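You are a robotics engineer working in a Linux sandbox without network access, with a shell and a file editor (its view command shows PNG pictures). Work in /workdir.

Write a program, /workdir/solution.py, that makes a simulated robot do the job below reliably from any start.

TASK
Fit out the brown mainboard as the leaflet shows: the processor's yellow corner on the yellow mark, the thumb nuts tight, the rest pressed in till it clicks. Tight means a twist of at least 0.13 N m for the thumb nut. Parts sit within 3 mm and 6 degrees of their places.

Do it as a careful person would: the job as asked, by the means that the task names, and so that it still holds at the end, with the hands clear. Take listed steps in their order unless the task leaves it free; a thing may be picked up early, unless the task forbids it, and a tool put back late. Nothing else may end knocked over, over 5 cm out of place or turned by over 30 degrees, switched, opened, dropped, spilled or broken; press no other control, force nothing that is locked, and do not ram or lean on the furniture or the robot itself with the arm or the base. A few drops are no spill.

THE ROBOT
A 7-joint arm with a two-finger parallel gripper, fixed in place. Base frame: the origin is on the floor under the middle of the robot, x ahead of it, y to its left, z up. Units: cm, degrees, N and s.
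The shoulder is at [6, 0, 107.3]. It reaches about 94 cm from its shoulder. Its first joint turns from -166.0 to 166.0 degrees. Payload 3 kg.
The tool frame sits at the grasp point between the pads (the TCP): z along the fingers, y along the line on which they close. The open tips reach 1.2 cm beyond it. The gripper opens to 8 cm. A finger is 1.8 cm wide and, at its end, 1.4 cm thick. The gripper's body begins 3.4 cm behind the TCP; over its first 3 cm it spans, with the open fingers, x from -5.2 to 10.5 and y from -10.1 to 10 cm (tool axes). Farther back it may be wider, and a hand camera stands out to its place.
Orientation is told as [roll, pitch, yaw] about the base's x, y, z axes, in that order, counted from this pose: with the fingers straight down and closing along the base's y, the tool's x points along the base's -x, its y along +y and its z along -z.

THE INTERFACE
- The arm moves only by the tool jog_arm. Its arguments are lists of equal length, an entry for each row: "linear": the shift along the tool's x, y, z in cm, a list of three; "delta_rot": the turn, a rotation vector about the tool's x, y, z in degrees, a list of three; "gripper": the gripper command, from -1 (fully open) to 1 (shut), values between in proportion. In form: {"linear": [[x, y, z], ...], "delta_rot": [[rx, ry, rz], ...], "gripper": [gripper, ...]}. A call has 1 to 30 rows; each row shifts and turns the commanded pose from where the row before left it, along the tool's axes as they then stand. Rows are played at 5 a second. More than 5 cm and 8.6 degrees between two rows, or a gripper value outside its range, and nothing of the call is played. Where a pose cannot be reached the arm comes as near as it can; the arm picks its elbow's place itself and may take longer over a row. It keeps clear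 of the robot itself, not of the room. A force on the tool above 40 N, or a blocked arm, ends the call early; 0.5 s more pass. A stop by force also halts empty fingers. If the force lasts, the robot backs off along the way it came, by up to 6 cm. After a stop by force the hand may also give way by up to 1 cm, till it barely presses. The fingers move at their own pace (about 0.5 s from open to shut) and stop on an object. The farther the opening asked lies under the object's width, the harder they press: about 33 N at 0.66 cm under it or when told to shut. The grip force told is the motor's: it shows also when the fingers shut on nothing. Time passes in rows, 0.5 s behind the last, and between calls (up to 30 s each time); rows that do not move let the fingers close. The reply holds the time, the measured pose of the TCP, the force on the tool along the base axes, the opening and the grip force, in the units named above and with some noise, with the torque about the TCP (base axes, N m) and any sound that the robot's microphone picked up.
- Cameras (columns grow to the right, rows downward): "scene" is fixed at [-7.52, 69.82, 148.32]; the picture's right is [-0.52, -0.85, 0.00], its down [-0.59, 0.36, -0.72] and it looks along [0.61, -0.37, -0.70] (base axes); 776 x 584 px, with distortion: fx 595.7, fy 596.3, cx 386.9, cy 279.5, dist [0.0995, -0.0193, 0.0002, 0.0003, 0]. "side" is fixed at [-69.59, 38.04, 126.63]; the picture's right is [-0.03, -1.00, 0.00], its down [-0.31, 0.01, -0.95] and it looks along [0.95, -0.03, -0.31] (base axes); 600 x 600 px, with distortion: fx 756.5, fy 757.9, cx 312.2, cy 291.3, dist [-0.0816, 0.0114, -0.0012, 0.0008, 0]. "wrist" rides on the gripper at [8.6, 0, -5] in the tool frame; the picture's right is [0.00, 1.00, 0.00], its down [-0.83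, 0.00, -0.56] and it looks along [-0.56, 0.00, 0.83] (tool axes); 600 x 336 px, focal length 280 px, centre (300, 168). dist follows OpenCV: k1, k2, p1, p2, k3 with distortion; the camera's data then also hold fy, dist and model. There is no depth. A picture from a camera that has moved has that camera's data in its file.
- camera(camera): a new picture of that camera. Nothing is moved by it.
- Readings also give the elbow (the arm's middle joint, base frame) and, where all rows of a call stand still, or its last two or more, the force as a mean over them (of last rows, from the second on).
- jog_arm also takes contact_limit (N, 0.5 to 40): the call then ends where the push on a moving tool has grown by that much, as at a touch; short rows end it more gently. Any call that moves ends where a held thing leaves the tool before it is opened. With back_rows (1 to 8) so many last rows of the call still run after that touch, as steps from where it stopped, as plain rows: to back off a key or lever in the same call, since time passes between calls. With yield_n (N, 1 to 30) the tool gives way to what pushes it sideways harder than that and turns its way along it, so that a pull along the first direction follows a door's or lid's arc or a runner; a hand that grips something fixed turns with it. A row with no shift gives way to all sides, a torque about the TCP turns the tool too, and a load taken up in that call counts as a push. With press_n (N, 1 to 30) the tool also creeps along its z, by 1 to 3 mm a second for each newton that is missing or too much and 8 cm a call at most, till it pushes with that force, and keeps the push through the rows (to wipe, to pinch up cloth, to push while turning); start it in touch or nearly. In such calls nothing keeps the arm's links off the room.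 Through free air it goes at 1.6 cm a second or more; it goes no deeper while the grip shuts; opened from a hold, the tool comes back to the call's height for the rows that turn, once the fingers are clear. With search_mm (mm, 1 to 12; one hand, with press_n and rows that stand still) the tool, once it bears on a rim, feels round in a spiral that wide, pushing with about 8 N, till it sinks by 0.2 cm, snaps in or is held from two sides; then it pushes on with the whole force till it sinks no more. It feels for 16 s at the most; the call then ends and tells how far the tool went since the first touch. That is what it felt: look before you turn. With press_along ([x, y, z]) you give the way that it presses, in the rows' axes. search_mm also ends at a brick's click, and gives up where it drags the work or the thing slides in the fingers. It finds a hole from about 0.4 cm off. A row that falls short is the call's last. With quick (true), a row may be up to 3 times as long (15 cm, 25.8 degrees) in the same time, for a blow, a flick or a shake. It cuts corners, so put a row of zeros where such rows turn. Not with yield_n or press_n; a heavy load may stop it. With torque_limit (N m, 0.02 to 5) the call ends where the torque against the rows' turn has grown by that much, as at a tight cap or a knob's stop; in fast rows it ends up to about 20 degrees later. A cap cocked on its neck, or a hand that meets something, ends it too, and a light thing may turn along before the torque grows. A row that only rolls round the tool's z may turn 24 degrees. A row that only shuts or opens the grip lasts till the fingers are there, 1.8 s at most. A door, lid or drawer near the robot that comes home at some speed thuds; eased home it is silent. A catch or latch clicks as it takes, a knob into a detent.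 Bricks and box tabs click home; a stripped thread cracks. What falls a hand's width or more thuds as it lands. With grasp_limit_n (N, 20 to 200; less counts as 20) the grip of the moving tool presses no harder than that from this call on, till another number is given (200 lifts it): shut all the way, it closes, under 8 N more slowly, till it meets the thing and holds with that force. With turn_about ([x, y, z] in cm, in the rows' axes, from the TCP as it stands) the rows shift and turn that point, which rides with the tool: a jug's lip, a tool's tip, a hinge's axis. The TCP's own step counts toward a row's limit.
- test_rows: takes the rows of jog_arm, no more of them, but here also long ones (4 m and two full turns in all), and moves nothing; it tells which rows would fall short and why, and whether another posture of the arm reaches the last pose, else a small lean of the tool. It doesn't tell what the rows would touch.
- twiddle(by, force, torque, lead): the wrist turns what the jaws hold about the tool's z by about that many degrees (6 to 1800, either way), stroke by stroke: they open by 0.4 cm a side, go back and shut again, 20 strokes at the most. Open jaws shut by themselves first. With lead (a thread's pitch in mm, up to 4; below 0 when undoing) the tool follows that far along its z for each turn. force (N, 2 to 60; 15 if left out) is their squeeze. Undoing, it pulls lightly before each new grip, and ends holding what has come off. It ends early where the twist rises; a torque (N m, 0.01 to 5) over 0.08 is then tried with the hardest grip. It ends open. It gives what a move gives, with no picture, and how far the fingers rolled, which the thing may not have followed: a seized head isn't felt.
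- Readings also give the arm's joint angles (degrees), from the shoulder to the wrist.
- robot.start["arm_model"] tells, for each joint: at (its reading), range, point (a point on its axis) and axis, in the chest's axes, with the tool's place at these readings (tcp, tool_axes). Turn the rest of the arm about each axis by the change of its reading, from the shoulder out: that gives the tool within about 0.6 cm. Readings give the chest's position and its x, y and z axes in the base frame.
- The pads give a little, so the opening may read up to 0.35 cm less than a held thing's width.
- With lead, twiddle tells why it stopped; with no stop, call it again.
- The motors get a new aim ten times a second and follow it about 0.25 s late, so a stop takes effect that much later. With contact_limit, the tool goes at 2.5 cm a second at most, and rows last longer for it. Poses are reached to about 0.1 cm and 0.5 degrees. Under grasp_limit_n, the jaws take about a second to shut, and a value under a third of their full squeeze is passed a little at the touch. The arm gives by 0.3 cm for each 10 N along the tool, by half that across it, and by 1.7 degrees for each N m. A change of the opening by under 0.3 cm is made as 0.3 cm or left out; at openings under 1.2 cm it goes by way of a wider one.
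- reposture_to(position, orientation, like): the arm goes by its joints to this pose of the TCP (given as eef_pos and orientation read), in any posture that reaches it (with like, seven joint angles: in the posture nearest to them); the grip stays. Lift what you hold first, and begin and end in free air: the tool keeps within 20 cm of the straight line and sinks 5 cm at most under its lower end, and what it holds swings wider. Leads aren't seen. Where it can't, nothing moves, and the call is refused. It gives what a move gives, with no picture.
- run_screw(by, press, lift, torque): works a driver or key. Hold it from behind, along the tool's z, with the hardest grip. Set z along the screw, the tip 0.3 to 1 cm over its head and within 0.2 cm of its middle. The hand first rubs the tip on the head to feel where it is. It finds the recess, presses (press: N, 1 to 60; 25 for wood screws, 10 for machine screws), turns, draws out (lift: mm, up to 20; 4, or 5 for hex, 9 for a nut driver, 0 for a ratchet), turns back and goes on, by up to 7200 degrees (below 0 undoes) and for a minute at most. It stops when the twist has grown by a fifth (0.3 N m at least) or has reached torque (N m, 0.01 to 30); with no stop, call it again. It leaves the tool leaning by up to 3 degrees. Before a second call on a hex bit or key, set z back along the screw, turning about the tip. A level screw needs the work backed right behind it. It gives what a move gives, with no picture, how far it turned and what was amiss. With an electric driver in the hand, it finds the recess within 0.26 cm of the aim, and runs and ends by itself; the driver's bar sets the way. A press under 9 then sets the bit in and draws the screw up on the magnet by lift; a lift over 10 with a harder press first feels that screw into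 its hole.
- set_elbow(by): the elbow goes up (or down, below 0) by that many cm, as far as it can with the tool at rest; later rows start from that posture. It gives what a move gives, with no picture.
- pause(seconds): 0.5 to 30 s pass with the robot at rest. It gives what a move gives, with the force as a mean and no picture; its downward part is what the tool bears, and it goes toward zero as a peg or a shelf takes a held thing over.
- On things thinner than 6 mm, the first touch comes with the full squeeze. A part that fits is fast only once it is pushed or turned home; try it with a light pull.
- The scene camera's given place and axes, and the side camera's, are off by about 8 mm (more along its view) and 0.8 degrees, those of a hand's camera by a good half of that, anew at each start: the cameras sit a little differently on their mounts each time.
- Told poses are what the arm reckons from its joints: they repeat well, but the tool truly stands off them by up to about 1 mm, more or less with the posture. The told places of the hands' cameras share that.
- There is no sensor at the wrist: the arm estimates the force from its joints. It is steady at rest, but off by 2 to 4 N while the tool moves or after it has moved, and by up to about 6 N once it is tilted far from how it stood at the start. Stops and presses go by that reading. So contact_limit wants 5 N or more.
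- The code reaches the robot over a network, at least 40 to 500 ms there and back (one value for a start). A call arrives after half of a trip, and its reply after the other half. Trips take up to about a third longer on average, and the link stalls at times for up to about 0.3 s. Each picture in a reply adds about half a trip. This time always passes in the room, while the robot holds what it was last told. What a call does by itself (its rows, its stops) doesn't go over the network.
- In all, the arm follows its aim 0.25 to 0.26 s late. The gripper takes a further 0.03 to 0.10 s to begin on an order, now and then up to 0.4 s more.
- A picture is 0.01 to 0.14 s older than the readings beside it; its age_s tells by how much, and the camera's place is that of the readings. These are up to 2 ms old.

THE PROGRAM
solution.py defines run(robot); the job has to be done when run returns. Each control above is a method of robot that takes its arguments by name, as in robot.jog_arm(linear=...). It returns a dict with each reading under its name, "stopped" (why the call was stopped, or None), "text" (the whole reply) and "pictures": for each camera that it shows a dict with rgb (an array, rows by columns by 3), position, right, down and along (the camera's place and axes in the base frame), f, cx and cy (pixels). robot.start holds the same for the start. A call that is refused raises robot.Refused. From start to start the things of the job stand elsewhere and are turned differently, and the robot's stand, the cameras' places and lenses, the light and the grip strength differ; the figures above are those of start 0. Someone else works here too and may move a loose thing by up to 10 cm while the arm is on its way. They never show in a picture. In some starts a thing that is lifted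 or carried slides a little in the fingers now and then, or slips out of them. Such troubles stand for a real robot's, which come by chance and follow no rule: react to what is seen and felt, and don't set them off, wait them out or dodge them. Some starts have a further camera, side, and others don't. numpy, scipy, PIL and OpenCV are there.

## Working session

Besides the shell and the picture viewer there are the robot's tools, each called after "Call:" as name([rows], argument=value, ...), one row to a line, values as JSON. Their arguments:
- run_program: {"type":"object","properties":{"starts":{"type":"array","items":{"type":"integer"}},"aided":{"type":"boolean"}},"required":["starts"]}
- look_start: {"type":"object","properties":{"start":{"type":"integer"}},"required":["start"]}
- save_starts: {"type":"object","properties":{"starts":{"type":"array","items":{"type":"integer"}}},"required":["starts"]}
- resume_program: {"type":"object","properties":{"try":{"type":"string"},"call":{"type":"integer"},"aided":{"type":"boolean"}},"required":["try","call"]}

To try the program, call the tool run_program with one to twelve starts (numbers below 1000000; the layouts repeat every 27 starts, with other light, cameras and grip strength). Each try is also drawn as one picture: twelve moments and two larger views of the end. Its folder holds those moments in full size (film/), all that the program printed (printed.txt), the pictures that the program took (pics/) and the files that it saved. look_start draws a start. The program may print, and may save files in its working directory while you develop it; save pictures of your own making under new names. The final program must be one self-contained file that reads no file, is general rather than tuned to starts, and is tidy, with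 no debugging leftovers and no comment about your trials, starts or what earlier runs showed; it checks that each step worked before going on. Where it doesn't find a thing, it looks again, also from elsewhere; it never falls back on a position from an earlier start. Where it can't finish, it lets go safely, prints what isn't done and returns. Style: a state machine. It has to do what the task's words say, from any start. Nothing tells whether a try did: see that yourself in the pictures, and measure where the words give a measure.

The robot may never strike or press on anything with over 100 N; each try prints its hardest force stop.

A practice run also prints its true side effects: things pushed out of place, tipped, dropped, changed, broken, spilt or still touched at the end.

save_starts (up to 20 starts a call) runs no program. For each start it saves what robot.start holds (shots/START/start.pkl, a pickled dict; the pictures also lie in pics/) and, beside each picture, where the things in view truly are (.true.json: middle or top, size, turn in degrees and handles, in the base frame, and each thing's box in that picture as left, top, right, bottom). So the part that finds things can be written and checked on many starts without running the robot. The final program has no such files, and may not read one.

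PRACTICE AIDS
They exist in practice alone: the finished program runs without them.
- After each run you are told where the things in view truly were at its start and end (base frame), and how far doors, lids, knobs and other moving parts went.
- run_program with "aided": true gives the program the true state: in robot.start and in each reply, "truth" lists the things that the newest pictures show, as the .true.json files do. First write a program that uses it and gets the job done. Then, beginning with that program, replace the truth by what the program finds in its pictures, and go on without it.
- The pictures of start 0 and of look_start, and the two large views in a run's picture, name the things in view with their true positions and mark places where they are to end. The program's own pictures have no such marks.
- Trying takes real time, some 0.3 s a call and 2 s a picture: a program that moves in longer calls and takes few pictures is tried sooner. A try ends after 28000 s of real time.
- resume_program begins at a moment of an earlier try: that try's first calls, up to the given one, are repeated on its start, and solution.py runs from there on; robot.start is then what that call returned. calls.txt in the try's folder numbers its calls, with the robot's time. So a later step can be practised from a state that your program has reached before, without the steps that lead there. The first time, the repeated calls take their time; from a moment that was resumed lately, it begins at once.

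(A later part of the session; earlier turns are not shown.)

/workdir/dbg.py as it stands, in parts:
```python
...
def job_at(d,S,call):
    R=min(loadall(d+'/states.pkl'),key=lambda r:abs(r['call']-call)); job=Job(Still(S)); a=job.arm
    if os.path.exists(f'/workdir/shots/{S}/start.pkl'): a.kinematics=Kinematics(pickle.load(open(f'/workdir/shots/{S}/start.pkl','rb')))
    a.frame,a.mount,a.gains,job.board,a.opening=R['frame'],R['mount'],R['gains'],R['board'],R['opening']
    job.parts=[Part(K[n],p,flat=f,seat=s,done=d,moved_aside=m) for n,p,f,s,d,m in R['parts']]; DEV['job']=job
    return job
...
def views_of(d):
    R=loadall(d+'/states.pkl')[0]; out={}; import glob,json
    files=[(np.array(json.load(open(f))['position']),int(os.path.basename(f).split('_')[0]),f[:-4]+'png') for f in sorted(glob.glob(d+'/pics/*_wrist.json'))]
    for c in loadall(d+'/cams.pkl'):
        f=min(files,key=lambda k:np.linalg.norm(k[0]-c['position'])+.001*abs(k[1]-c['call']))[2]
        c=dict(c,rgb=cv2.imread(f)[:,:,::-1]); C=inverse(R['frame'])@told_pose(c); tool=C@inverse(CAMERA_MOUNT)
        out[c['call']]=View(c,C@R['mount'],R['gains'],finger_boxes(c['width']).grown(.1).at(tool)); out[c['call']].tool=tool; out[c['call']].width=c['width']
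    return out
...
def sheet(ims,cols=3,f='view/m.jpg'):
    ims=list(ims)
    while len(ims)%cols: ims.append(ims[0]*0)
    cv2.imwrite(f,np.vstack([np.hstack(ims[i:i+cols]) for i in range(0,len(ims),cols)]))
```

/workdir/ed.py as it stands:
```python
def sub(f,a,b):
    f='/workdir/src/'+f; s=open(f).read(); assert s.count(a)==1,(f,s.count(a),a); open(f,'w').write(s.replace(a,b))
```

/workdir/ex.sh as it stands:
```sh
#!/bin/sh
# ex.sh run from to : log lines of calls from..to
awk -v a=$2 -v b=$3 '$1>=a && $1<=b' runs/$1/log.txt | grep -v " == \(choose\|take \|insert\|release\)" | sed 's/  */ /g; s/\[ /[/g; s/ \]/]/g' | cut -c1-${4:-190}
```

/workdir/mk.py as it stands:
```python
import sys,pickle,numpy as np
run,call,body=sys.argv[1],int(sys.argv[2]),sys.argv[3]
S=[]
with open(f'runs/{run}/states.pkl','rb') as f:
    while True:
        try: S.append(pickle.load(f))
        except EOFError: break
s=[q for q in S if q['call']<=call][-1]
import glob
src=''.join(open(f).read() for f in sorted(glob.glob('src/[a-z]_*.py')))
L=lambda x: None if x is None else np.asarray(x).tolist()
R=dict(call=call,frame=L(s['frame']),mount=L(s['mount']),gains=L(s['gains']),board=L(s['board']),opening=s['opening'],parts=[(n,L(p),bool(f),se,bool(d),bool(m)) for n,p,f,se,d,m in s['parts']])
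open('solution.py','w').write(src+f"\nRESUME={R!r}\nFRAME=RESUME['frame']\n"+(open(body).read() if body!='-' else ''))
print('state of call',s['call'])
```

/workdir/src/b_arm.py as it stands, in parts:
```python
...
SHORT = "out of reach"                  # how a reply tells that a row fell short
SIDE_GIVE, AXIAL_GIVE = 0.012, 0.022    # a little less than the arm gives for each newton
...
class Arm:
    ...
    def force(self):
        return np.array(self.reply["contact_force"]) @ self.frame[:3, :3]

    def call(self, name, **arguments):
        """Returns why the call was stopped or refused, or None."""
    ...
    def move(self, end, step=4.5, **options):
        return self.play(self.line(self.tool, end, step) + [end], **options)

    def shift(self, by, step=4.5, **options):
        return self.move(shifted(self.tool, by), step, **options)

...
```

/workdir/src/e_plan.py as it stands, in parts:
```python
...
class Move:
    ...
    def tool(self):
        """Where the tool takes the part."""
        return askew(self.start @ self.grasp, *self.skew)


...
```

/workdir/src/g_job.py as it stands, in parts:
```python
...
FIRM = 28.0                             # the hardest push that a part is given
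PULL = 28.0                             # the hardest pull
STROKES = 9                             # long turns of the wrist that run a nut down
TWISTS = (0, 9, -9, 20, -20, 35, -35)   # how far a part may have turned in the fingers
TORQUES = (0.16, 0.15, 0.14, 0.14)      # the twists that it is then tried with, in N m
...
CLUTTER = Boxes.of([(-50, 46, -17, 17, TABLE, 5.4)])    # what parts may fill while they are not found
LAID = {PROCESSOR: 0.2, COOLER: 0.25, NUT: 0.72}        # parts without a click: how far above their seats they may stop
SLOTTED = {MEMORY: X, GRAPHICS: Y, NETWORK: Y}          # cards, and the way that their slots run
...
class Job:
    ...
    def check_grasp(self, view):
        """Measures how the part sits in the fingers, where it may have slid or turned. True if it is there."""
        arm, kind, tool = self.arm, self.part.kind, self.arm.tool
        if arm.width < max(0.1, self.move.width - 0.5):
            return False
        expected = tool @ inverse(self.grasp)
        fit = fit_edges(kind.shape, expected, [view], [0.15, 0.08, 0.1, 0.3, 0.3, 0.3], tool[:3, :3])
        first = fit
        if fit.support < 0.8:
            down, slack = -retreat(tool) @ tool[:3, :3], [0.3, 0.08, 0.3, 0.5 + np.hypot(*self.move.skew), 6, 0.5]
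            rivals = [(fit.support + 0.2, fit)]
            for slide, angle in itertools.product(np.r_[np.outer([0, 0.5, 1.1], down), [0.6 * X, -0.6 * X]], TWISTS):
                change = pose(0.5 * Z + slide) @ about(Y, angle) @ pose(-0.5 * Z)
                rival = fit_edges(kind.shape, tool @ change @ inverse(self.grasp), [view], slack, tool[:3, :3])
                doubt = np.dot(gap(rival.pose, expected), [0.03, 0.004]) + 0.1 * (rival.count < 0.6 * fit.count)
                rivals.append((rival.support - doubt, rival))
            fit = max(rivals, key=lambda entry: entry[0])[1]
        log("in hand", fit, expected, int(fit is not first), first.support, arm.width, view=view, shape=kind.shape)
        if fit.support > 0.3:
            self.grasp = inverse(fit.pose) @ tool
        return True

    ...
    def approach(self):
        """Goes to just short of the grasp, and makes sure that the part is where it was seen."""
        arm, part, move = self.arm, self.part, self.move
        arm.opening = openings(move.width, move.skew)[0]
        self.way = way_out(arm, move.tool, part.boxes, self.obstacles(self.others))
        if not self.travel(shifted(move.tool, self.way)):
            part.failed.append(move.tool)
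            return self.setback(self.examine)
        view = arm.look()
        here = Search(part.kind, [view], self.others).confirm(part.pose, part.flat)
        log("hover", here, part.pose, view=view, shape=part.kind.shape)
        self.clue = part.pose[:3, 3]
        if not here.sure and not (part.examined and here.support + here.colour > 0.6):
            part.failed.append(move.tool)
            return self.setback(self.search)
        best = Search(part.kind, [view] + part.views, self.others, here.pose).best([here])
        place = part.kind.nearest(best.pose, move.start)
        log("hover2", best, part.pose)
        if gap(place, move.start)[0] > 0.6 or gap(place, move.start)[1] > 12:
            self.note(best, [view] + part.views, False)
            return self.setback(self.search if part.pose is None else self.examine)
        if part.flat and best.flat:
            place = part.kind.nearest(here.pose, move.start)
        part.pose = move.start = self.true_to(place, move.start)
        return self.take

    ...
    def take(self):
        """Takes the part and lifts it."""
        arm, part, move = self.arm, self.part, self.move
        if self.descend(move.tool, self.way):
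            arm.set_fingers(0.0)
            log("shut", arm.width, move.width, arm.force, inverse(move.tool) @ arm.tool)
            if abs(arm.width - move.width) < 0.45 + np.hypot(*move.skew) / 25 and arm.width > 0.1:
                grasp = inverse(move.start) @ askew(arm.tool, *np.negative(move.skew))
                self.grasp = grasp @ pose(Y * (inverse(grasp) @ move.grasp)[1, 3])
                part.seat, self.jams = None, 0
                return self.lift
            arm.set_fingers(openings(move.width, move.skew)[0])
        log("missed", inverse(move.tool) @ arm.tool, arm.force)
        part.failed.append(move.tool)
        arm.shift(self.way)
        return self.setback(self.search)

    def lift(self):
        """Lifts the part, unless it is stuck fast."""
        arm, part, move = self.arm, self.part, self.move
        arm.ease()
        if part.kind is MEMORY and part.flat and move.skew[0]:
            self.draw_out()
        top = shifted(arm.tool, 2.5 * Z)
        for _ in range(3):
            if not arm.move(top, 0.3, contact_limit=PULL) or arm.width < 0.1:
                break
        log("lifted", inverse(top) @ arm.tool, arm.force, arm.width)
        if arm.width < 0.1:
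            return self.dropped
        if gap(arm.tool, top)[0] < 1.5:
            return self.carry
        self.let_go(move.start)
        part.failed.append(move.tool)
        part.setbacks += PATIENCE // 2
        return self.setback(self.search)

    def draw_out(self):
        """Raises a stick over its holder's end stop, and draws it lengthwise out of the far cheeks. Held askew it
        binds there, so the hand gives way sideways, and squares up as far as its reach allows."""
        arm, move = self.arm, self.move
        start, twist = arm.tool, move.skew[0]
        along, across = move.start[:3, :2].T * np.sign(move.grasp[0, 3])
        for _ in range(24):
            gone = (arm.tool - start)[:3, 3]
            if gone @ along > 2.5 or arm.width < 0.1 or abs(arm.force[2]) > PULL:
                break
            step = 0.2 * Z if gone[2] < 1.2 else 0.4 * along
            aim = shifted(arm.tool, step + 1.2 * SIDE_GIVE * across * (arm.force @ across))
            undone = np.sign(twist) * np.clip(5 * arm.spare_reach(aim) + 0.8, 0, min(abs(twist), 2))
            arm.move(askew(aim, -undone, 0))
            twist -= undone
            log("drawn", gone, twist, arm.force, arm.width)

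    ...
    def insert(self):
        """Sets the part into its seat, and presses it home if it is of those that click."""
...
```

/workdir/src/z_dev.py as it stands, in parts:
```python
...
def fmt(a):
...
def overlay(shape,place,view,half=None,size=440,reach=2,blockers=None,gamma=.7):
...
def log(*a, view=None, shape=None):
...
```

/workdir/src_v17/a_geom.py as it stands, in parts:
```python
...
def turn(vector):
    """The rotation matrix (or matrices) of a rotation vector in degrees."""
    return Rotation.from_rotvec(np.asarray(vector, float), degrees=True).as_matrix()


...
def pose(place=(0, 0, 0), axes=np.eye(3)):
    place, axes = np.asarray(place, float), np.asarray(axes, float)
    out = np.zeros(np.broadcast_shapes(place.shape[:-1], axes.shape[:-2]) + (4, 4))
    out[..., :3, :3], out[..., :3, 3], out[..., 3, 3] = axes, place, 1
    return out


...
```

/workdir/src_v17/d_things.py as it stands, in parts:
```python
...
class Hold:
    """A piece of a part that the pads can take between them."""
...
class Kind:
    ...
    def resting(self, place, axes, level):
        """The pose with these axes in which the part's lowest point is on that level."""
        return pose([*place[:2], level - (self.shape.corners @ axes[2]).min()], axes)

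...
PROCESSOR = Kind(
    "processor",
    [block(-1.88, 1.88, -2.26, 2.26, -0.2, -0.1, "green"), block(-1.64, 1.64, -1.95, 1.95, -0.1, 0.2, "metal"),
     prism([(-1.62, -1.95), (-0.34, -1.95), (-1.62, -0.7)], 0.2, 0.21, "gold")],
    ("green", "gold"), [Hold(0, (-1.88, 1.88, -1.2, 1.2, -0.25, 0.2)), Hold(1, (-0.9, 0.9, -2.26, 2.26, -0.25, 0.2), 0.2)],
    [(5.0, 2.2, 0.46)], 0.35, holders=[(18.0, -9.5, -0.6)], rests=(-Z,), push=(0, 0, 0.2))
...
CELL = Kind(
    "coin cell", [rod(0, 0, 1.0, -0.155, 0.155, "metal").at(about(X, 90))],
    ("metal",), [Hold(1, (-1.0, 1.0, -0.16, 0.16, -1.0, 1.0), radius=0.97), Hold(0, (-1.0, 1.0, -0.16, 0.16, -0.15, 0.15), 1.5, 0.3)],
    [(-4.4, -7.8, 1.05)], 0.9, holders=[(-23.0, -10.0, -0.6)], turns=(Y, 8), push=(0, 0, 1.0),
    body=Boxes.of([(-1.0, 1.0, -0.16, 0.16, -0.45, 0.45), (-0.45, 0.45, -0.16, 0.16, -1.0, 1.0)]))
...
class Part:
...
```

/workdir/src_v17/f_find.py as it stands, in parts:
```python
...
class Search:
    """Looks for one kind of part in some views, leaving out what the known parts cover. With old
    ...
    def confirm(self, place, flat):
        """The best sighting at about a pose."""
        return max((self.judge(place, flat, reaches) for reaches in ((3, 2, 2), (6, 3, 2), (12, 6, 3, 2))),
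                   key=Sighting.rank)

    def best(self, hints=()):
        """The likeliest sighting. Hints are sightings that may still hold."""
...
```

```bash
cd /workdir && cat rp.py; python rp.py 034_start58 37 46; python rp.py 034_start58 60 70; echo; python rp.py 034_start62 38 47; echo; python rp.py 034_start74 60 82; sh ex.sh 034_start74 45 85 170 | grep -v hover2
```

```text
import sys,re
d,a,b=sys.argv[1],int(sys.argv[2]),int(sys.argv[3])
for l in open(f'runs/{d}/replies.txt'):
    n=int(l.split()[0])
    if a<=n<=b and 'camera' not in l[:14]:
        g=lambda k:(re.search(k+r': ([^|]*)',l) or [0,''])[1].strip()
        print(n,re.search(r"\{(.*?)\}",l)[1].replace("'",'').replace('linear: ','')[:3].strip(' ,g'),g('eef_pos'),g('orientation'),'F',g('contact_force'),'T',g('wrist_torque'),'w',g('grip_width'),g('finger_force'),g('heard'),g('stopped[^:]*')[:40])
38 2 [55.66, 29.59, 77.47] [0.0, 0.1, 45.0] F [-1.6, -0.8, 0.1] T [-0.03, -0.3, -0.02] w 3.64 27.4  
39 2 [55.68, 29.61, 77.13] [-0.3, 0.6, 45.5] F [-2.1, -0.3, -0.2] T [0.1, -0.36, 0.01] w 3.64 27.1  
40 2 [55.68, 29.61, 76.84] [-0.3, 0.6, 45.0] F [-1.7, -0.3, 0.2] T [0.0, -0.35, 0.06] w 3.64 27.0  
41 3 [55.59, 29.54, 76.56] [-0.3, -0.1, 45.0] F [-1.3, 0.1, 0.3] T [0.0, -0.31, 0.02] w 3.64 27.2  
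42 4 [55.68, 29.56, 76.52] [0.0, 0.1, 45.3] F [-4.1, -1.4, 3.5] T [0.03, -0.39, -0.15] w 3.64 26.9  the force on the tool passed its limit a
43 2 [55.69, 29.54, 76.52] [0.0, 0.0, 45.3] F [-1.8, -0.1, 2.4] T [0.01, -0.48, -0.15] w 3.64 27.2  
44 2 [55.69, 29.53, 76.51] [0.0, 0.0, 45.3] F [-2.4, -1.5, 5.4] T [0.16, -0.36, -0.04] w 3.64 27.1  
45 2 [55.63, 29.53, 76.52] [0.0, 0.0, 45.3] F [-0.6, -0.2, 3.6] T [0.1, -0.47, -0.04] w 3.64 26.9  
46 2 [55.59, 29.54, 76.58] [0.0, 0.1, 45.3] F [-1.6, -0.5, 0.0] T [0.07, -0.52, 0.05] w 4.33 0.1  
60 2 [39.95, 31.94, 77.35] [-0.1, 14.4, 134.7] F [-0.8, 0.2, -0.8] T [0.07, -0.41, 0.1] w 3.74 27.4  
61 3 [40.07, 31.97, 77.04] [0.2, 14.2, 135.2] F [-1.1, 0.1, -1.2] T [-0.01, -0.34, 0.1] w 3.74 27.0  
62 4 [39.98, 32.01, 76.73] [0.2, 14.6, 135.1] F [-0.5, -0.3, -0.5] T [0.05, -0.25, -0.07] w 3.74 27.5  the force on the tool changed by as much
63 2 [39.98, 32.02, 76.69] [0.2, 14.6, 135.1] F [-1.1, -0.9, 3.1] T [0.04, -0.24, -0.07] w 3.74 27.0  
64 2 [39.98, 32.02, 76.69] [0.2, 14.6, 135.1] F [-0.9, -1.1, 3.4] T [0.06, -0.23, -0.09] w 3.74 26.5  
65 2 [39.98, 31.99, 76.67] [0.2, 14.6, 135.1] F [-1.5, -1.8, 6.8] T [0.05, -0.19, -0.11] w 3.74 27.2  
66 2 [39.97, 31.99, 76.65] [0.0, 14.5, 135.1] F [0.1, -1.0, 11.2] T [0.15, -0.21, -0.07] w 3.74 26.9  
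67 2 [39.94, 31.98, 76.55] [0.0, 14.7, 135.2] F [1.0, -1.7, -0.7] T [0.19, -0.09, -0.09] w 3.74 26.8 snap the force on the tool passed its limit a
68 2 [39.93, 32.0, 76.49] [0.0, 14.7, 135.2] F [-0.4, -1.0, -0.3] T [0.14, -0.28, 0.01] w 4.44 0.1  
69 4 [39.2, 32.72, 80.38] [0.0, 14.7, 135.2] F [-1.4, -0.4, -1.3] T [0.05, -0.4, -0.06] w 4.44 0.1  
70 15 [34.85, 63.18, 79.13] [0.0, 0.0, 84.7] F [-0.9, -0.8, 0.3] T [0.11, -0.22, -0.04] w 2.44 0.1  

38 2 [52.19, 33.12, 77.15] [0.2, 0.5, 45.1] F [0.2, 1.5, 0.6] T [-0.06, 0.05, -0.11] w 3.64 45.3  
39 2 [52.16, 33.07, 76.86] [0.2, 0.5, 44.6] F [-0.6, 0.9, 1.1] T [-0.15, 0.02, -0.05] w 3.64 44.5  
40 3 [52.15, 33.08, 76.63] [0.8, 0.2, 44.6] F [0.4, 1.7, 0.9] T [-0.1, -0.06, -0.12] w 3.64 45.2  
41 4 [52.17, 33.04, 76.48] [0.1, 0.1, 44.6] F [-1.4, 3.3, 1.8] T [-0.23, -0.15, -0.09] w 3.64 44.9  the force on the tool changed by as much
42 2 [52.18, 33.05, 76.47] [0.0, 0.1, 44.7] F [-1.5, 2.0, 1.8] T [-0.13, -0.08, 0.01] w 3.64 45.4  
43 2 [52.17, 33.08, 76.45] [0.0, 0.0, 44.7] F [-2.1, -0.6, 4.7] T [-0.26, -0.01, -0.04] w 3.64 44.7  
44 2 [52.14, 33.06, 76.47] [0.0, 0.0, 44.6] F [-0.6, 1.4, 1.9] T [0.05, -0.02, -0.04] w 4.32 0.1  the force on the tool passed its limit a
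45 4 [52.21, 33.06, 80.49] [0.0, 0.0, 44.7] F [2.2, 0.0, -0.9] T [0.1, 0.23, -0.08] w 4.32 0.1  
47 23 [32.14, 63.33, 78.95] [-0.2, -0.2, 156.9] F [-2.1, 0.0, 0.1] T [-0.09, -0.23, -0.07] w 4.82 0.1  

60 2 [48.45, 37.75, 77.8] [-0.1, 22.9, 134.6] F [0.2, -3.4, 1.2] T [0.45, 0.05, 0.12] w 3.7 30.8  
61 2 [48.44, 37.64, 77.52] [0.0, 22.2, 134.6] F [1.1, -2.0, 1.4] T [0.32, 0.15, -0.06] w 3.7 30.8  
62 3 [48.39, 37.65, 77.28] [0.0, 22.8, 135.0] F [-0.8, -3.0, 1.7] T [0.35, 0.02, 0.06] w 3.7 31.0  
63 4 [48.43, 37.68, 77.16] [0.0, 22.8, 135.0] F [-1.4, -2.4, 3.0] T [0.25, -0.05, 0.09] w 3.7 31.7  the force on the tool changed by as much
64 2 [48.43, 37.68, 77.16] [0.1, 22.8, 135.0] F [-1.3, -2.3, 3.3] T [0.24, -0.07, 0.09] w 3.7 31.5  
65 2 [48.43, 37.66, 77.14] [0.0, 22.8, 135.0] F [-1.1, -1.2, 4.9] T [0.22, -0.05, 0.08] w 3.7 31.1  
66 2 [48.43, 37.71, 77.12] [0.0, 23.0, 134.8] F [-1.8, -4.0, 9.2] T [0.17, -0.01, 0.03] w 3.7 31.1  
67 2 [48.42, 37.72, 76.99] [-0.2, 23.0, 134.9] F [-1.2, -1.4, 12.0] T [0.07, -0.07, 0.03] w 3.7 31.0  
68 2 [48.41, 37.7, 76.92] [-0.3, 23.0, 134.8] F [-1.3, -0.3, 15.3] T [0.11, -0.17, 0.05] w 3.7 31.0  
69 2 [48.39, 37.7, 76.86] [-0.3, 23.0, 134.8] F [-2.2, -3.4, 20.1] T [0.01, -0.09, 0.0] w 3.7 31.1  
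70 2 [48.4, 37.71, 76.78] [-0.4, 23.0, 134.8] F [-2.3, -2.6, 24.4] T [0.08, -0.06, 0.03] w 3.7 31.4  
71 2 [48.39, 37.69, 76.83] [-0.3, 23.1, 134.8] F [-1.8, -1.9, 5.4] T [0.17, -0.08, 0.05] w 3.73 30.7  the force on the tool passed its limit a
72 2 [48.42, 37.74, 76.74] [-0.3, 23.2, 134.7] F [-2.5, -3.1, 9.9] T [0.22, -0.21, -0.04] w 3.73 31.0  
73 2 [48.42, 37.72, 76.82] [-0.2, 23.1, 134.8] F [-0.5, -2.3, 4.2] T [0.22, 0.02, 0.03] w 3.73 31.6  the force on the tool passed its limit a
74 2 [48.43, 37.74, 76.75] [-0.3, 23.2, 134.7] F [-2.1, -3.2, 8.5] T [0.26, 0.01, 0.0] w 3.73 31.4  
75 2 [48.43, 37.76, 76.72] [-0.2, 23.2, 134.7] F [-2.3, -3.7, 14.3] T [0.12, 0.03, 0.02] w 3.73 30.8  
76 2 [48.42, 37.74, 76.8] [-0.2, 23.1, 134.8] F [-0.7, -3.6, 4.2] T [0.38, -0.04, 0.01] w 3.73 31.3  the force on the tool passed its limit a
77 2 [48.43, 37.75, 76.75] [-0.2, 23.2, 134.7] F [-1.5, -4.7, 8.8] T [0.28, -0.11, 0.03] w 3.73 30.8  
78 2 [48.43, 37.74, 76.83] [-0.2, 23.1, 134.8] F [-0.7, -3.7, 3.7] T [0.4, -0.1, 0.07] w 3.73 31.4  the force on the tool passed its limit a
79 2 [48.44, 37.75, 76.75] [-0.2, 23.2, 134.7] F [-4.4, -6.4, 12.7] T [0.23, 0.06, -0.01] w 3.73 31.4  
80 2 [48.46, 37.76, 76.73] [-0.3, 23.1, 134.8] F [-0.5, -3.1, 6.0] T [0.32, 0.0, -0.08] w 3.73 30.6  
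81 2 [48.43, 37.76, 76.71] [-0.2, 23.1, 134.8] F [-1.8, -3.8, 16.6] T [0.35, 0.06, 0.0] w 3.73 30.9  
82 2 [48.42, 37.73, 76.74] [-0.4, 23.1, 134.7] F [1.5, -1.9, 9.5] T [0.32, 0.05, 0.03] w 3.7 31.0  
48 t129 #19 board [sup 0.75 n 590 at [-0.03 0.02 0.01]] d [-0.03 0.02 0.01]r[0. 0. 0.] 0.75 0.75
48 t129 #20 sits [sup 0.87 n 189 at [4.99 2.2 0.55]] d [0.01 -0.03 0.08]r[0.3 -0.2 -0.]
48 t129 plan square heat sink cost 5.6 skew (0, 0) w 3.8 at [1.88 0. 1.28] lean 23 yaw 147 -> seat [-8.8 -7.2 0.8] lean 23 yaw 90
48 t129 == approach square heat sink
50 t137 #21 hover [sup 0.76 col 0.87 m 2.08 flat at [-25.8 -1.9 -0.9] up [-0. 0. 1.]] d [-0.1 -0.11 -0.01]r[0. 0. 0.]
55 t148 shut 3.70 3.80 [1.27 -0.7 2.5] [0. -0.04 -0.05]r[0. 0.2 0.1]
55 t148 == lift square heat sink
56 t151 lifted [0.01 0.06 -0.05]r[0. -0.1 0.] [1.56 -1.41 -0.4] 3.70
56 t151 == carry square heat sink
58 t155 #22 in hand [sup 0.91 n 76 at [-8.73 -7.19 2.65]] d [0.14 0.01 0.12]r[0. -0. 0.1] 0 0.91 3.70
58 t155 #23 board [sup 0.87 n 267 at [0. 0.03 -0.01]] d [0. 0.03 -0.01]r[0. 0. 0.] 0.87 0.87
63 t163 lowered [0. -0.02 0.11]r[0.1 0.1 0.2] [0.71 -2.68 3.] False
71 t174 !! stopped in row 2: the force on the tool passed its limit at 40 N (the readings are from after the stop); the commanded pose is now the measured one
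73 t176 !! stopped in row 2: the force on the tool passed its limit at 40 N (the readings are from after the stop); the commanded pose is now the measured one
76 t180 !! stopped in row 2: the force on the tool passed its limit at 40 N (the readings are from after the stop); the commanded pose is now the measured one
78 t183 !! stopped in row 2: the force on the tool passed its limit at 40 N (the readings are from after the stop); the commanded pose is now the measured one
81 t187 pushed [0.05 -0.07 -0.33]r[-0.1 0.4 0.1] [1.42 -3.94 16.6] False
```

```bash
cd /workdir && for r in runs/015* runs/016* runs/017* runs/034*; do grep -h "== dropped" $r/log.txt | sed "s|^|$(basename $r) |"; done; echo; for r in runs/015* runs/016* runs/017* runs/034*; do awk -v r=$(basename $r) '/== take processor/{f=1} f&&/ shut /{print r,$1,$4,$5; f=0}' $r/log.txt; done | awk '{printf "%s:%s/%s  ", $1,$3,$4} END {print ""}'
```

```text
016_start34 60 t150  == dropped square heat sink
016_start34 369 t848  == dropped memory stick
016_start39 295 t763  == dropped orange fan
016_start42 260 t603  == dropped thumb nut
016_start51 183 t360  == dropped finned cooler
017_start35 36 t100  == dropped processor
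017_start38 201 t412  == dropped thumb nut
017_start47 36 t105  == dropped processor
017_start47 437 t1060  == dropped memory stick
017_start47 457 t1116  == dropped memory stick
017_start50 395 t876  == dropped graphics card
034_start54 34 t106  == dropped processor
034_start54 54 t153  == dropped processor
034_start54 294 t648  == dropped thumb nut
034_start54 351 t808  == dropped thumb nut
034_start64 34 t108  == dropped processor
034_start74 156 t330  == dropped blue drive
034_start74 493 t1181  == dropped network card
034_start78 200 t369  == dropped thumb nut
034_start78 600 t1269  == dropped network card
034_start79 96 t223  == dropped square heat sink

015_start0:3.62/3.76  015_start12:3.63/3.76  015_start14:3.63/3.76  015_start3:3.60/3.76  015_start5:3.64/3.76  015_start9:3.63/3.76  015_start9:3.63/3.76  016_start27:3.62/3.76  016_start28:3.63/3.76  016_start29:3.63/3.76  016_start34:3.63/3.76  016_start39:3.63/3.76  016_start40:4.38/4.52  016_start42:3.62/3.76  016_start44:4.37/4.52  016_start45:3.63/3.76  016_start49:3.62/3.76  016_start51:3.63/3.76  016_start53:3.65/3.76  017_start31:3.61/3.76  017_start33:3.63/3.76  017_start35:3.64/3.76  017_start35:3.64/3.76  017_start37:3.63/3.76  017_start38:3.63/3.76  017_start43:3.62/3.76  017_start46:3.61/3.76  017_start47:3.64/3.76  017_start47:3.64/3.76  017_start48:3.64/3.76  017_start50:3.62/3.76  017_start52:3.63/3.76  017_start72:3.63/3.76  034_start54:3.63/3.76  034_start54:3.63/3.76  034_start54:4.59/3.76  034_start54:4.39/4.52  034_start55:3.63/3.76  034_start58:3.64/3.76  034_start62:3.64/3.76  034_start63:3.63/3.76  034_start64:3.63/3.76  034_start64:3.63/3.76  034_start70:3.61/3.76  034_start71:4.39/4.52  034_start74:3.62/3.76  034_start77:3.62/3.76  034_start78:3.64/3.76  034_start79:3.19/3.76  034_start79:3.78/4.52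  034_start79:4.09/4.52  
```

```bash
cd /workdir && python rp.py 034_start54 30 35; python rp.py 034_start54 48 54; python rp.py 034_start64 30 35;  python rp.py 034_start64 48 52; python rp.py 034_start79 30 35; grep -h "^34 " runs/034_start54/replies.txt | cut -c1-900
```

```text
30 2 [67.11, 15.62, 77.37] [0.0, -0.1, 44.7] F [-0.8, 1.2, 0.4] T [-0.09, -0.18, 0.03] w 4.8 0.0  
31 2 [67.15, 15.58, 76.23] [-0.2, 0.2, 45.1] F [-0.6, 0.8, -1.1] T [-0.28, -0.08, 0.08] w 4.8 0.1  
32 2 [67.15, 15.57, 75.4] [0.2, -0.1, 45.1] F [-0.5, -0.2, 0.5] T [-0.13, -0.03, 0.11] w 4.8 0.1  
33 2 [67.15, 15.57, 75.4] [0.2, -0.1, 45.1] F [-0.6, -0.2, 0.6] T [-0.11, -0.03, 0.12] w 3.63 31.0  
34 10 [67.23, 15.56, 77.91] [0.2, -0.1, 45.1] F [0.5, -0.5, 0.8] T [-0.08, 0.12, -0.01] w 0.0 21.1  the held thing left the tool; the comman
35 8 [63.4, 11.7, 90.61] [-0.1, 0.0, 45.1] F [-0.3, -0.1, -0.4] T [-0.06, -0.05, 0.03] w 8.0 0.1  
48 2 [67.15, 15.74, 77.41] [0.0, -0.3, 45.1] F [-1.8, -0.1, 0.8] T [0.12, -0.17, 0.03] w 4.8 0.0  
49 2 [67.12, 15.61, 76.18] [0.0, -0.3, 45.1] F [-0.7, 0.7, 1.0] T [-0.15, 0.13, 0.29] w 4.8 0.1  
50 2 [67.12, 15.69, 75.39] [-0.3, 0.1, 45.1] F [-0.2, 0.1, 1.4] T [-0.09, 0.09, 0.11] w 4.8 0.0  
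51 2 [67.12, 15.68, 75.4] [-0.2, 0.2, 45.1] F [-0.9, -0.3, -0.8] T [0.04, -0.03, 0.03] w 3.63 31.0  
52 10 [67.15, 15.67, 77.92] [-0.2, 0.2, 45.1] F [-1.0, 0.1, 0.2] T [0.0, 0.06, 0.15] w 3.63 30.5  
53 10 [66.31, 33.13, 78.28] [-0.2, 0.1, 45.1] F [-1.6, 0.9, -0.7] T [-0.05, -0.22, -0.01] w 3.19 30.4  
30 2 [42.61, 33.5, 77.43] [-0.2, 0.2, 45.2] F [-0.1, -0.1, 0.3] T [0.07, 0.08, 0.08] w 4.8 0.0  
31 2 [42.6, 33.38, 76.24] [-0.2, 0.2, 44.7] F [1.0, 0.0, 0.0] T [0.04, 0.04, 0.26] w 4.8 0.0  
32 2 [42.61, 33.48, 75.36] [0.5, 0.0, 45.2] F [-0.3, -1.6, -1.3] T [0.12, 0.04, 0.03] w 4.8 0.1  
33 2 [42.61, 33.48, 75.35] [0.5, 0.0, 45.2] F [-0.4, -1.4, -1.3] T [0.1, 0.02, 0.04] w 3.63 45.3  
34 10 [42.55, 33.44, 77.99] [0.5, 0.0, 45.1] F [-0.3, -1.0, -0.9] T [0.05, -0.04, -0.19] w 0.0 34.9  the held thing left the tool; the comman
35 8 [38.7, 29.56, 90.64] [0.2, 0.1, 45.2] F [0.5, 0.1, -0.9] T [0.12, 0.11, -0.03] w 8.0 0.1  
48 2 [42.57, 33.31, 77.43] [0.2, 0.0, 44.9] F [0.6, 0.3, -0.4] T [-0.01, -0.03, 0.19] w 4.8 0.0  
49 2 [42.5, 33.4, 76.18] [0.2, 0.0, 44.9] F [0.3, -0.5, -0.2] T [0.19, 0.03, 0.22] w 4.8 0.0  
50 2 [42.59, 33.46, 75.49] [-0.1, 0.4, 45.4] F [0.7, -0.4, -0.1] T [0.04, 0.17, 0.25] w 4.8 0.1  
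51 2 [42.59, 33.46, 75.47] [-0.1, 0.4, 45.4] F [0.6, -0.6, -0.2] T [0.04, 0.18, 0.23] w 3.63 45.0  
52 10 [42.62, 33.52, 77.96] [-0.1, 0.4, 45.4] F [-0.1, -0.3, -1.2] T [0.01, 0.0, -0.26] w 3.63 45.2  
30 2 [63.75, 19.1, 79.44] [0.3, 0.4, 44.5] F [-0.5, -1.0, 2.4] T [-0.15, -0.25, 0.04] w 4.81 0.1  
31 2 [63.79, 19.1, 77.51] [-0.2, 0.1, 45.0] F [-0.5, 1.2, 2.1] T [-0.26, -0.2, 0.1] w 4.81 0.0  
32 2 [63.76, 19.07, 76.26] [0.3, 0.3, 44.5] F [-2.2, 1.6, 0.8] T [-0.16, -0.38, 0.26] w 4.81 0.1  
33 2 [63.72, 19.09, 75.49] [-0.2, 0.1, 44.9] F [-1.9, 0.0, -0.5] T [0.09, -0.29, 0.33] w 4.81 0.1  
34 2 [63.72, 19.09, 75.51] [-0.2, 0.1, 44.9] F [-1.8, 1.2, -0.4] T [-0.11, -0.32, 0.31] w 3.19 29.4  
35 2 [63.72, 19.09, 75.51] [-0.2, 0.1, 44.9] F [-1.8, 1.2, -1.0] T [-0.09, -0.3, 0.3] w 4.79 0.1  
34 jog_arm {'linear': 10, 'gripper': 10, 'delta_rot': 10, 'contact_limit': 28.0} clock: 105.6 | eef_pos: [67.23, 15.56, 77.91] | orientation: [0.2, -0.1, 45.1] | contact_force: [0.5, -0.5, 0.8] | wrist_torque: [-0.08, 0.12, -0.01] | grip_width: 0.0 | finger_force: 21.1 | joint angles: [11.1, 39.8, 3.1, 107.2, -3.3, 33.1, -28.8] | elbow: [32.0, 5.61, 126.31] | joints allow a turn about the tool's z of: [180.0, -210.0] | chest position: [-0.01, 0.01, 107.3] | chest axes: [[1.0, 0.0, 0.0], [0.0, 1.0, 0.0], [0.0, 0.0, 1.0]] | stopped in row 10: the held thing left the tool; the commanded pose is now the measured one
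```

```bash
cd /workdir && cp -r src src_v34 && cat > /tmp/e.py <<'EOF'
from ed import sub
sub('g_job.py', '''PULL = 28.0                             # the hardest pull
''', '''PULL = 28.0                             # the hardest pull
STEADY = 19.0                           # the pull that is kept up on a part that is wedged
''')
sub('g_job.py', '''        """Lifts the part, unless it is stuck fast."""''', '''        """Lifts the part, unless it won't come."""''')
sub('g_job.py', '''        for _ in range(3):
            if not arm.move(top, 0.3, contact_limit=PULL) or arm.width < 0.1:
                break
        log("lifted"''', '''        if arm.move(top, 0.3, contact_limit=PULL):
            self.work_loose(top)
        log("lifted"''')
sub('g_job.py', '''    def draw_out(self):''', '''    def work_loose(self, top):
        """Keeps up a steady pull on a part that is wedged, for as long as it comes, up to the height of a pose."""
        arm, heights = self.arm, [-np.inf] * 4
        while arm.width > 0.1 and arm.tool[2, 3] < top[2, 3]:
            if arm.force[2] > -STEADY:
                if arm.shift(np.r_[SIDE_GIVE * arm.force[:2], 0.12]) == SHORT:
                    break
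            else:
                arm.call("pause", seconds=15)
                heights.append(arm.tool[2, 3])
                log("pulled", (arm.tool - top)[:3, 3], arm.force, arm.width)
                if heights[-1] < heights[-5] + 0.08:
                    break

    def draw_out(self):''')
EOF
python /tmp/e.py; cat ed.py
```

```text
def sub(f,a,b):
    f='/workdir/src/'+f; s=open(f).read(); assert s.count(a)==1,(f,s.count(a),a); open(f,'w').write(s.replace(a,b))
```

```bash
cd /workdir && grep -n "work_loose" src/g_job.py; cat > /tmp/e.py <<'EOF'
import sys; sys.path.insert(0,'/workdir')
from ed import sub
sub('g_job.py', '''        arm, heights = self.arm, [-np.inf] * 4
        while arm.width > 0.1 and arm.tool[2, 3] < top[2, 3]:
            if arm.force[2] > -STEADY:
                if arm.shift(np.r_[SIDE_GIVE * arm.force[:2], 0.12]) == SHORT:
                    break
            else:
                arm.call("pause", seconds=15)
                heights.append(arm.tool[2, 3])
                log("pulled", (arm.tool - top)[:3, 3], arm.force, arm.width)
                if heights[-1] < heights[-5] + 0.08:
                    break
''', '''        arm, heights = self.arm, [-np.inf] * 5
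        for _ in range(100):
            if arm.width < 0.1 or arm.tool[2, 3] > top[2, 3] or heights[-1] < heights[-5] + 0.08:
                break
            if arm.force[2] > -STEADY:
                arm.shift(np.r_[SIDE_GIVE * arm.force[:2], 0.12])
            else:
                arm.call("pause", seconds=15)
                heights.append(arm.tool[2, 3])
                log("pulled", (arm.tool - top)[:3, 3], arm.force, arm.width)
''')
# the cell
sub('g_job.py', '''        if arm.width < max(0.1, self.move.width - 0.5):
            return False
''', '''        if arm.width < max(0.1, self.move.width - NARROWER):
            return False
        if kind is CELL:
            return True                 # too little of it shows, and its slot centres it
''')
sub('g_job.py', '''STEADY = 19.0 ''', '''NARROWER = 0.8                          # how much narrower than planned a held part may prove
STEADY = 19.0 ''')
sub('g_job.py', '''            if abs(arm.width - move.width) < 0.45 + np.hypot(*move.skew) / 25 and arm.width > 0.1:
''', '''            if max(0.1, move.width - NARROWER) < arm.width < move.width + 0.45 + np.hypot(*move.skew) / 25:
''')
sub('g_job.py', '''        if part.flat and best.flat:
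            place''', '''        if part.flat and best.flat and part.kind is not CELL:
            place''')
sub('g_job.py', '''LAID = {PROCESSOR: 0.2, ''', '''LAID = {PROCESSOR: 0.25, ''')
sub('d_things.py', '''[Hold(0, (-1.88, 1.88, -1.2, 1.2, -0.25, 0.2)), Hold(1, (-0.9, 0.9, -2.26, 2.26, -0.25, 0.2), 0.2)]''',
 '''[Hold(0, (-1.88, 1.88, -1.2, 1.2, -0.25, -0.03)), Hold(1, (-0.9, 0.9, -2.26, 2.26, -0.25, -0.03), 0.2)]''')
EOF
python /tmp/e.py; ./build.sh; cat dbg.py; cat t40.py | head -30
```

```text
388:            self.work_loose(top)
399:    def work_loose(self, top):
2207 solution.py
"""helpers: load a job from a states.pkl entry"""
import sys,os,pickle
exec(compile(open('/workdir/solution.py').read(),'solution.py','exec'))
K={k.name:k for k in KINDS}
def loadall(f):
    out=[]
    with open(f,'rb') as g:
        while True:
            try: out.append(pickle.load(g))
            except EOFError: return out
class Still:
    class Refused(Exception): pass
    def __init__(s,S): s.start=pickle.load(open(f'/workdir/shots/{S%27}/start.pkl','rb'))
def job_at(d,S,call):
    R=min(loadall(d+'/states.pkl'),key=lambda r:abs(r['call']-call)); job=Job(Still(S)); a=job.arm
    if os.path.exists(f'/workdir/shots/{S}/start.pkl'): a.kinematics=Kinematics(pickle.load(open(f'/workdir/shots/{S}/start.pkl','rb')))
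    a.frame,a.mount,a.gains,job.board,a.opening=R['frame'],R['mount'],R['gains'],R['board'],R['opening']
    job.parts=[Part(K[n],p,flat=f,seat=s,done=d,moved_aside=m) for n,p,f,s,d,m in R['parts']]; DEV['job']=job
    return job
def put(arm,T):
    T=arm.frame@T; j=arm.kinematics.solve(T[None])[0][0]
    arm.reply=dict(arm.reply,**{'eef_pos':T[:3,3].tolist(),'orientation':Rotation.from_matrix(T[:3,:3]@DOWN.T).as_euler('xyz',True).tolist(),'joint angles':j.tolist()})
def views_of(d):
    R=loadall(d+'/states.pkl')[0]; out={}; import glob,json
    files=[(np.array(json.load(open(f))['position']),int(os.path.basename(f).split('_')[0]),f[:-4]+'png') for f in sorted(glob.glob(d+'/pics/*_wrist.json'))]
    for c in loadall(d+'/cams.pkl'):
        f=min(files,key=lambda k:np.linalg.norm(k[0]-c['position'])+.001*abs(k[1]-c['call']))[2]
        c=dict(c,rgb=cv2.imread(f)[:,:,::-1]); C=inverse(R['frame'])@told_pose(c); tool=C@inverse(CAMERA_MOUNT)
        out[c['call']]=View(c,C@R['mount'],R['gains'],finger_boxes(c['width']).grown(.1).at(tool)); out[c['call']].tool=tool; out[c['call']].width=c['width']
    return out
def crop(v,p,half=11,W=400):
    c=v.project(np.array(p,float)); h=half*280/np.linalg.norm(v.eye-p); sc=W/2/h; A=np.array([[sc,0,W/2-sc*c[0]],[0,sc,W*3/8-sc*c[1]]])
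    return cv2.warpAffine((255*np.clip(v.image/200,0,1)**.7).astype(np.uint8)[:,:,::-1],A,(W,W*3//4),flags=cv2.INTER_CUBIC)
def sheet(ims,cols=3,f='view/m.jpg'):
    ims=list(ims)
    while len(ims)%cols: ims.append(ims[0]*0)
    cv2.imwrite(f,np.vstack([np.hstack(ims[i:i+cols]) for i in range(0,len(ims),cols)]))
from dbg import *
import time
for d,S,call in (('017_start47',20,368),('017_start52',25,314),('017_start72',18,325),('016_start51',24,457),('016_start40',13,325)):
    j=job_at('runs/'+d,S,call)
    mem=sorted([p for p in j.parts if p.kind is MEMORY],key=lambda p:-p.pose[1,3])
    print(d,j.arm.shoulder,j.arm.kinematics.span)
    for k,p in enumerate(mem):
        j.part=p; t=time.time()
        m=Planner(j.arm,p,j.others,j.board).next_move(j.free_seats(p.kind))
        print('  ',k,fmt(m),'spare %.2f'%j.arm.spare_reach(m.tool),round(time.time()-t),'s')
        p.seat=j.seat_at(m.end); p.pose=j.board@pose(p.seat); p.done=True
```

```bash
cd /workdir && cat > t50.py <<'EOF'
from dbg import *
import time
d='runs/034_start71'; V=views_of(d); print(sorted(V)[-30:])
j=job_at(d,71,180); j.part=p=next(q for q in j.parts if q.kind is CELL)
ims=[]
for calls in ([c for c in V if 170<c<=176],[c for c in V if 188<c<=194]):
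    views=[V[c] for c in calls]
    for known in (j.others, j.others+[Part(CELL,pose(CELL.holders[0]))]):
        for rep in range(2):
            t=time.time(); s=Search(CELL,views,known).best(); print(calls,len(known),fmt(s),round(time.time()-t))
    true=CELL.resting([-5.4,-9.8],turn(X*90),0.0)
    s=Search(CELL,views,j.others).confirm(true,True); print('true',fmt(s))
    ims+=[overlay(CELL.shape,s.pose,v,half=60) for v in views]
sheet(ims)
EOF
OMP_NUM_THREADS=1 python t50.py
```

```text
[132, 140, 142, 144, 146, 170, 172, 174, 176, 178, 180, 182, 190, 192, 194, 196, 198, 200, 208, 210, 212, 214, 216, 218, 226, 228, 231, 233, 235, 237]
[172, 174, 176] 14 [sup 0.21 col 0.57 m 0.95 flat UNSURE at [  7.1 -17.5  -2.8] up [-0.  1.  0.]] 2
[172, 174, 176] 14 [sup 0.24 col 0.68 m 0.98 flat UNSURE at [ 18.  -17.3  -2.8] up [-0. -1. -0.]] 2
[172, 174, 176] 15 [sup 0.24 col 0.57 m 0.98 flat UNSURE at [  7.1 -17.6  -2.9] up [ 0. -1.  0.]] 2
[172, 174, 176] 15 [sup 0.23 col 0.69 m 0.97 flat UNSURE at [ 17.9 -17.2  -2.8] up [ 0. -1. -0.]] 2
true [sup 0.84 col 0.88 m 1.82 flat  at [-5.3 -9.7  0.1] up [-0.  1.  0.]]
[190, 192, 194] 14 [sup 0.47 col 0.71 m 1.35 flat  at [-22.5  -9.9  -1.4] up [-0. -1.  0.]] 2
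[190, 192, 194] 14 [sup 0.54 col 0.72 m 1.43 flat  at [-22.5  -9.9  -1.4] up [-0. -1. -0.]] 2
[190, 192, 194] 15 [sup 0.47 col 0.46 m 1.01 FREE  at [-28.5 -16.1  -3.2] up [-0.  1. -0.]] 2
[190, 192, 194] 15 [sup 0.26 col 0.52 m 0.99 flat UNSURE at [-14.4 -16.5  -2.9] up [-0.  1.  0.]] 2
true [sup 0.80 col 0.82 m 1.63 flat  at [-5.3 -9.7  0.1] up [ 0.  1. -0.]]
```

View /workdir/view/m.jpg

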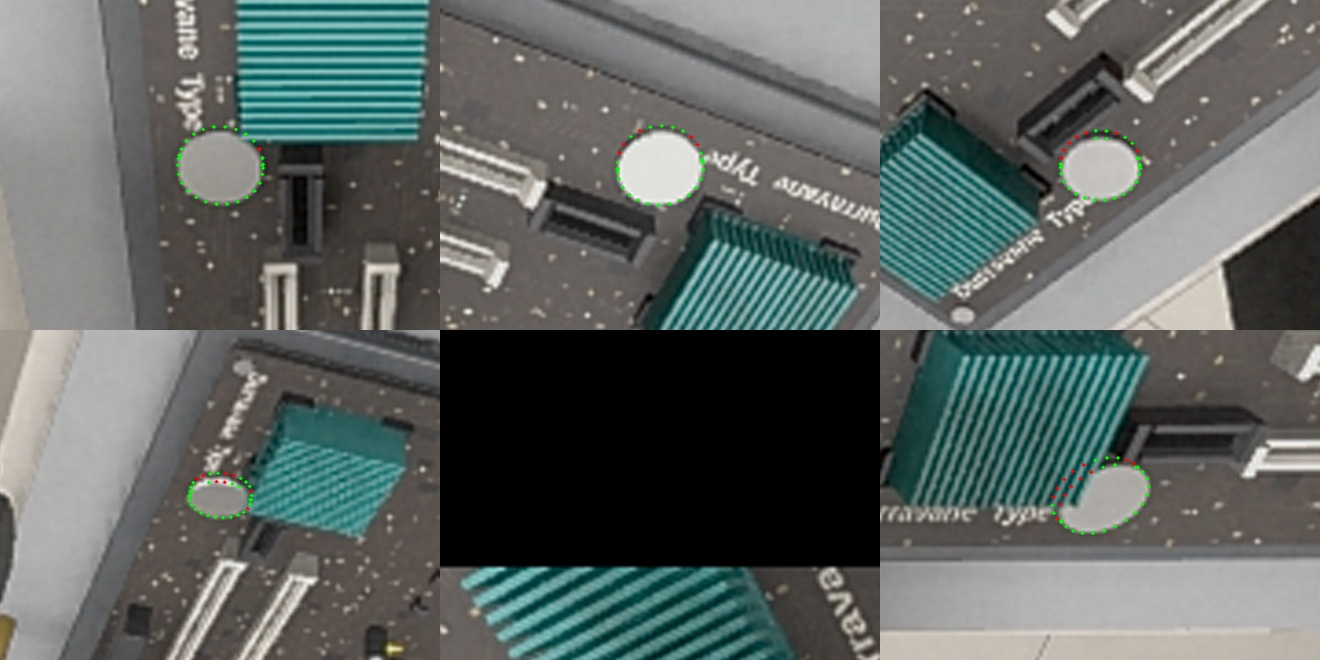

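```bash
cd /workdir && python mk.py 034_start77 384 - && grep -n "plan graphics" runs/034_start77/log.txt | head -2 | cut -c1-200; grep -c . runs/034_start77/calls.txt
```

```text
state of call 384
265:384 t896  plan graphics card cost 1.2 skew (0, 0) w 1.6 at [0.02 3.08 0.26] lean 1 yaw 178 -> seat [-6.3  3.2  3.4] lean 0 yaw 0
277:405 t942  plan graphics card cost 1.3 skew (0, 0) w 1.6 at [0.02 3.08 0.86] lean 1 yaw -1 -> seat [-6.3  3.2  3.4] lean 0 yaw -180
417
```

Call:
resume_program(try="034_start77", call=384)

```text
start 77: the program ran to its end; ended at 1229 s after 145 calls; force stops 1, the hardest at 40 N; side effects: none; picture: runs/036_start77/film.png
truly, at the start (base frame, cm): processor middle [56.6, 19.1, 74.4], turned -45.0 degrees; finned cooler middle [65.8, 23.3, 75.0], turned -45.0 degrees; thumb nut middle [72.0, 36.9, 75.3], turned -41.0 degrees; thumb nut middle [64.1, 4.4, 75.3], turned 83.0 degrees; thumb nut middle [57.0, 11.0, 75.3], turned -65.0 degrees; thumb nut middle [78.4, 5.9, 73.6], turned 78.0 degrees; orange fan middle [68.7, 12.7, 74.1], turned -126.0 degrees; memory stick middle [77.6, 24.6, 75.2], turned -45.0 degrees; memory stick middle [80.5, 27.4, 75.2], turned -45.0 degrees; graphics card middle [35.0, 50.4, 76.9], turned 134.0 degrees; network card middle [26.8, 55.1, 74.1], turned -178.0 degrees; blue drive middle [30.5, 62.9, 74.0], turned 148.0 degrees; square heat sink middle [20.7, 59.3, 74.1], turned -158.0 degrees; narrow heat sink middle [19.0, 50.0, 74.4], turned 172.0 degrees; coin cell middle [27.2, 47.7, 74.4], turned -45.0 degrees; brown mainboard middle [50.6, 38.5, 75.7], turned -45.0 degrees
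truly, at the end (base frame, cm): processor middle [55.5, 36.4, 75.5], turned -45.0 degrees; finned cooler middle [55.5, 36.5, 77.3], turned -46.0 degrees; thumb nut middle [55.5, 30.9, 78.1], turned -87.0 degrees; thumb nut middle [55.6, 41.9, 78.1], turned 101.0 degrees; thumb nut middle [61.1, 36.4, 78.1], turned -20.0 degrees; thumb nut middle [50.0, 36.4, 78.1], turned 64.0 degrees; orange fan middle [55.5, 36.5, 79.0], turned -135.0 degrees; memory stick middle [47.5, 29.6, 76.8], turned -45.0 degrees; memory stick middle [49.3, 31.3, 76.8], turned -45.0 degrees; graphics card middle [48.3, 45.1, 78.4], turned -45.0 degrees; network card middle [47.8, 51.9, 77.8], turned -45.0 degrees; blue drive middle [50.9, 42.2, 75.6], turned -45.0 degrees; square heat sink middle [39.2, 39.6, 75.7], turned 135.0 degrees; narrow heat sink middle [59.7, 32.1, 76.0], turned 135.0 degrees; coin cell middle [41.8, 36.1, 76.1], turned -45.0 degrees; mainboard leaflet middle [65.7, 61.5, 85.7], turned -45.0 degrees
The board is fitted out.
real 817 setbacks [('graphics card', 2)]
```

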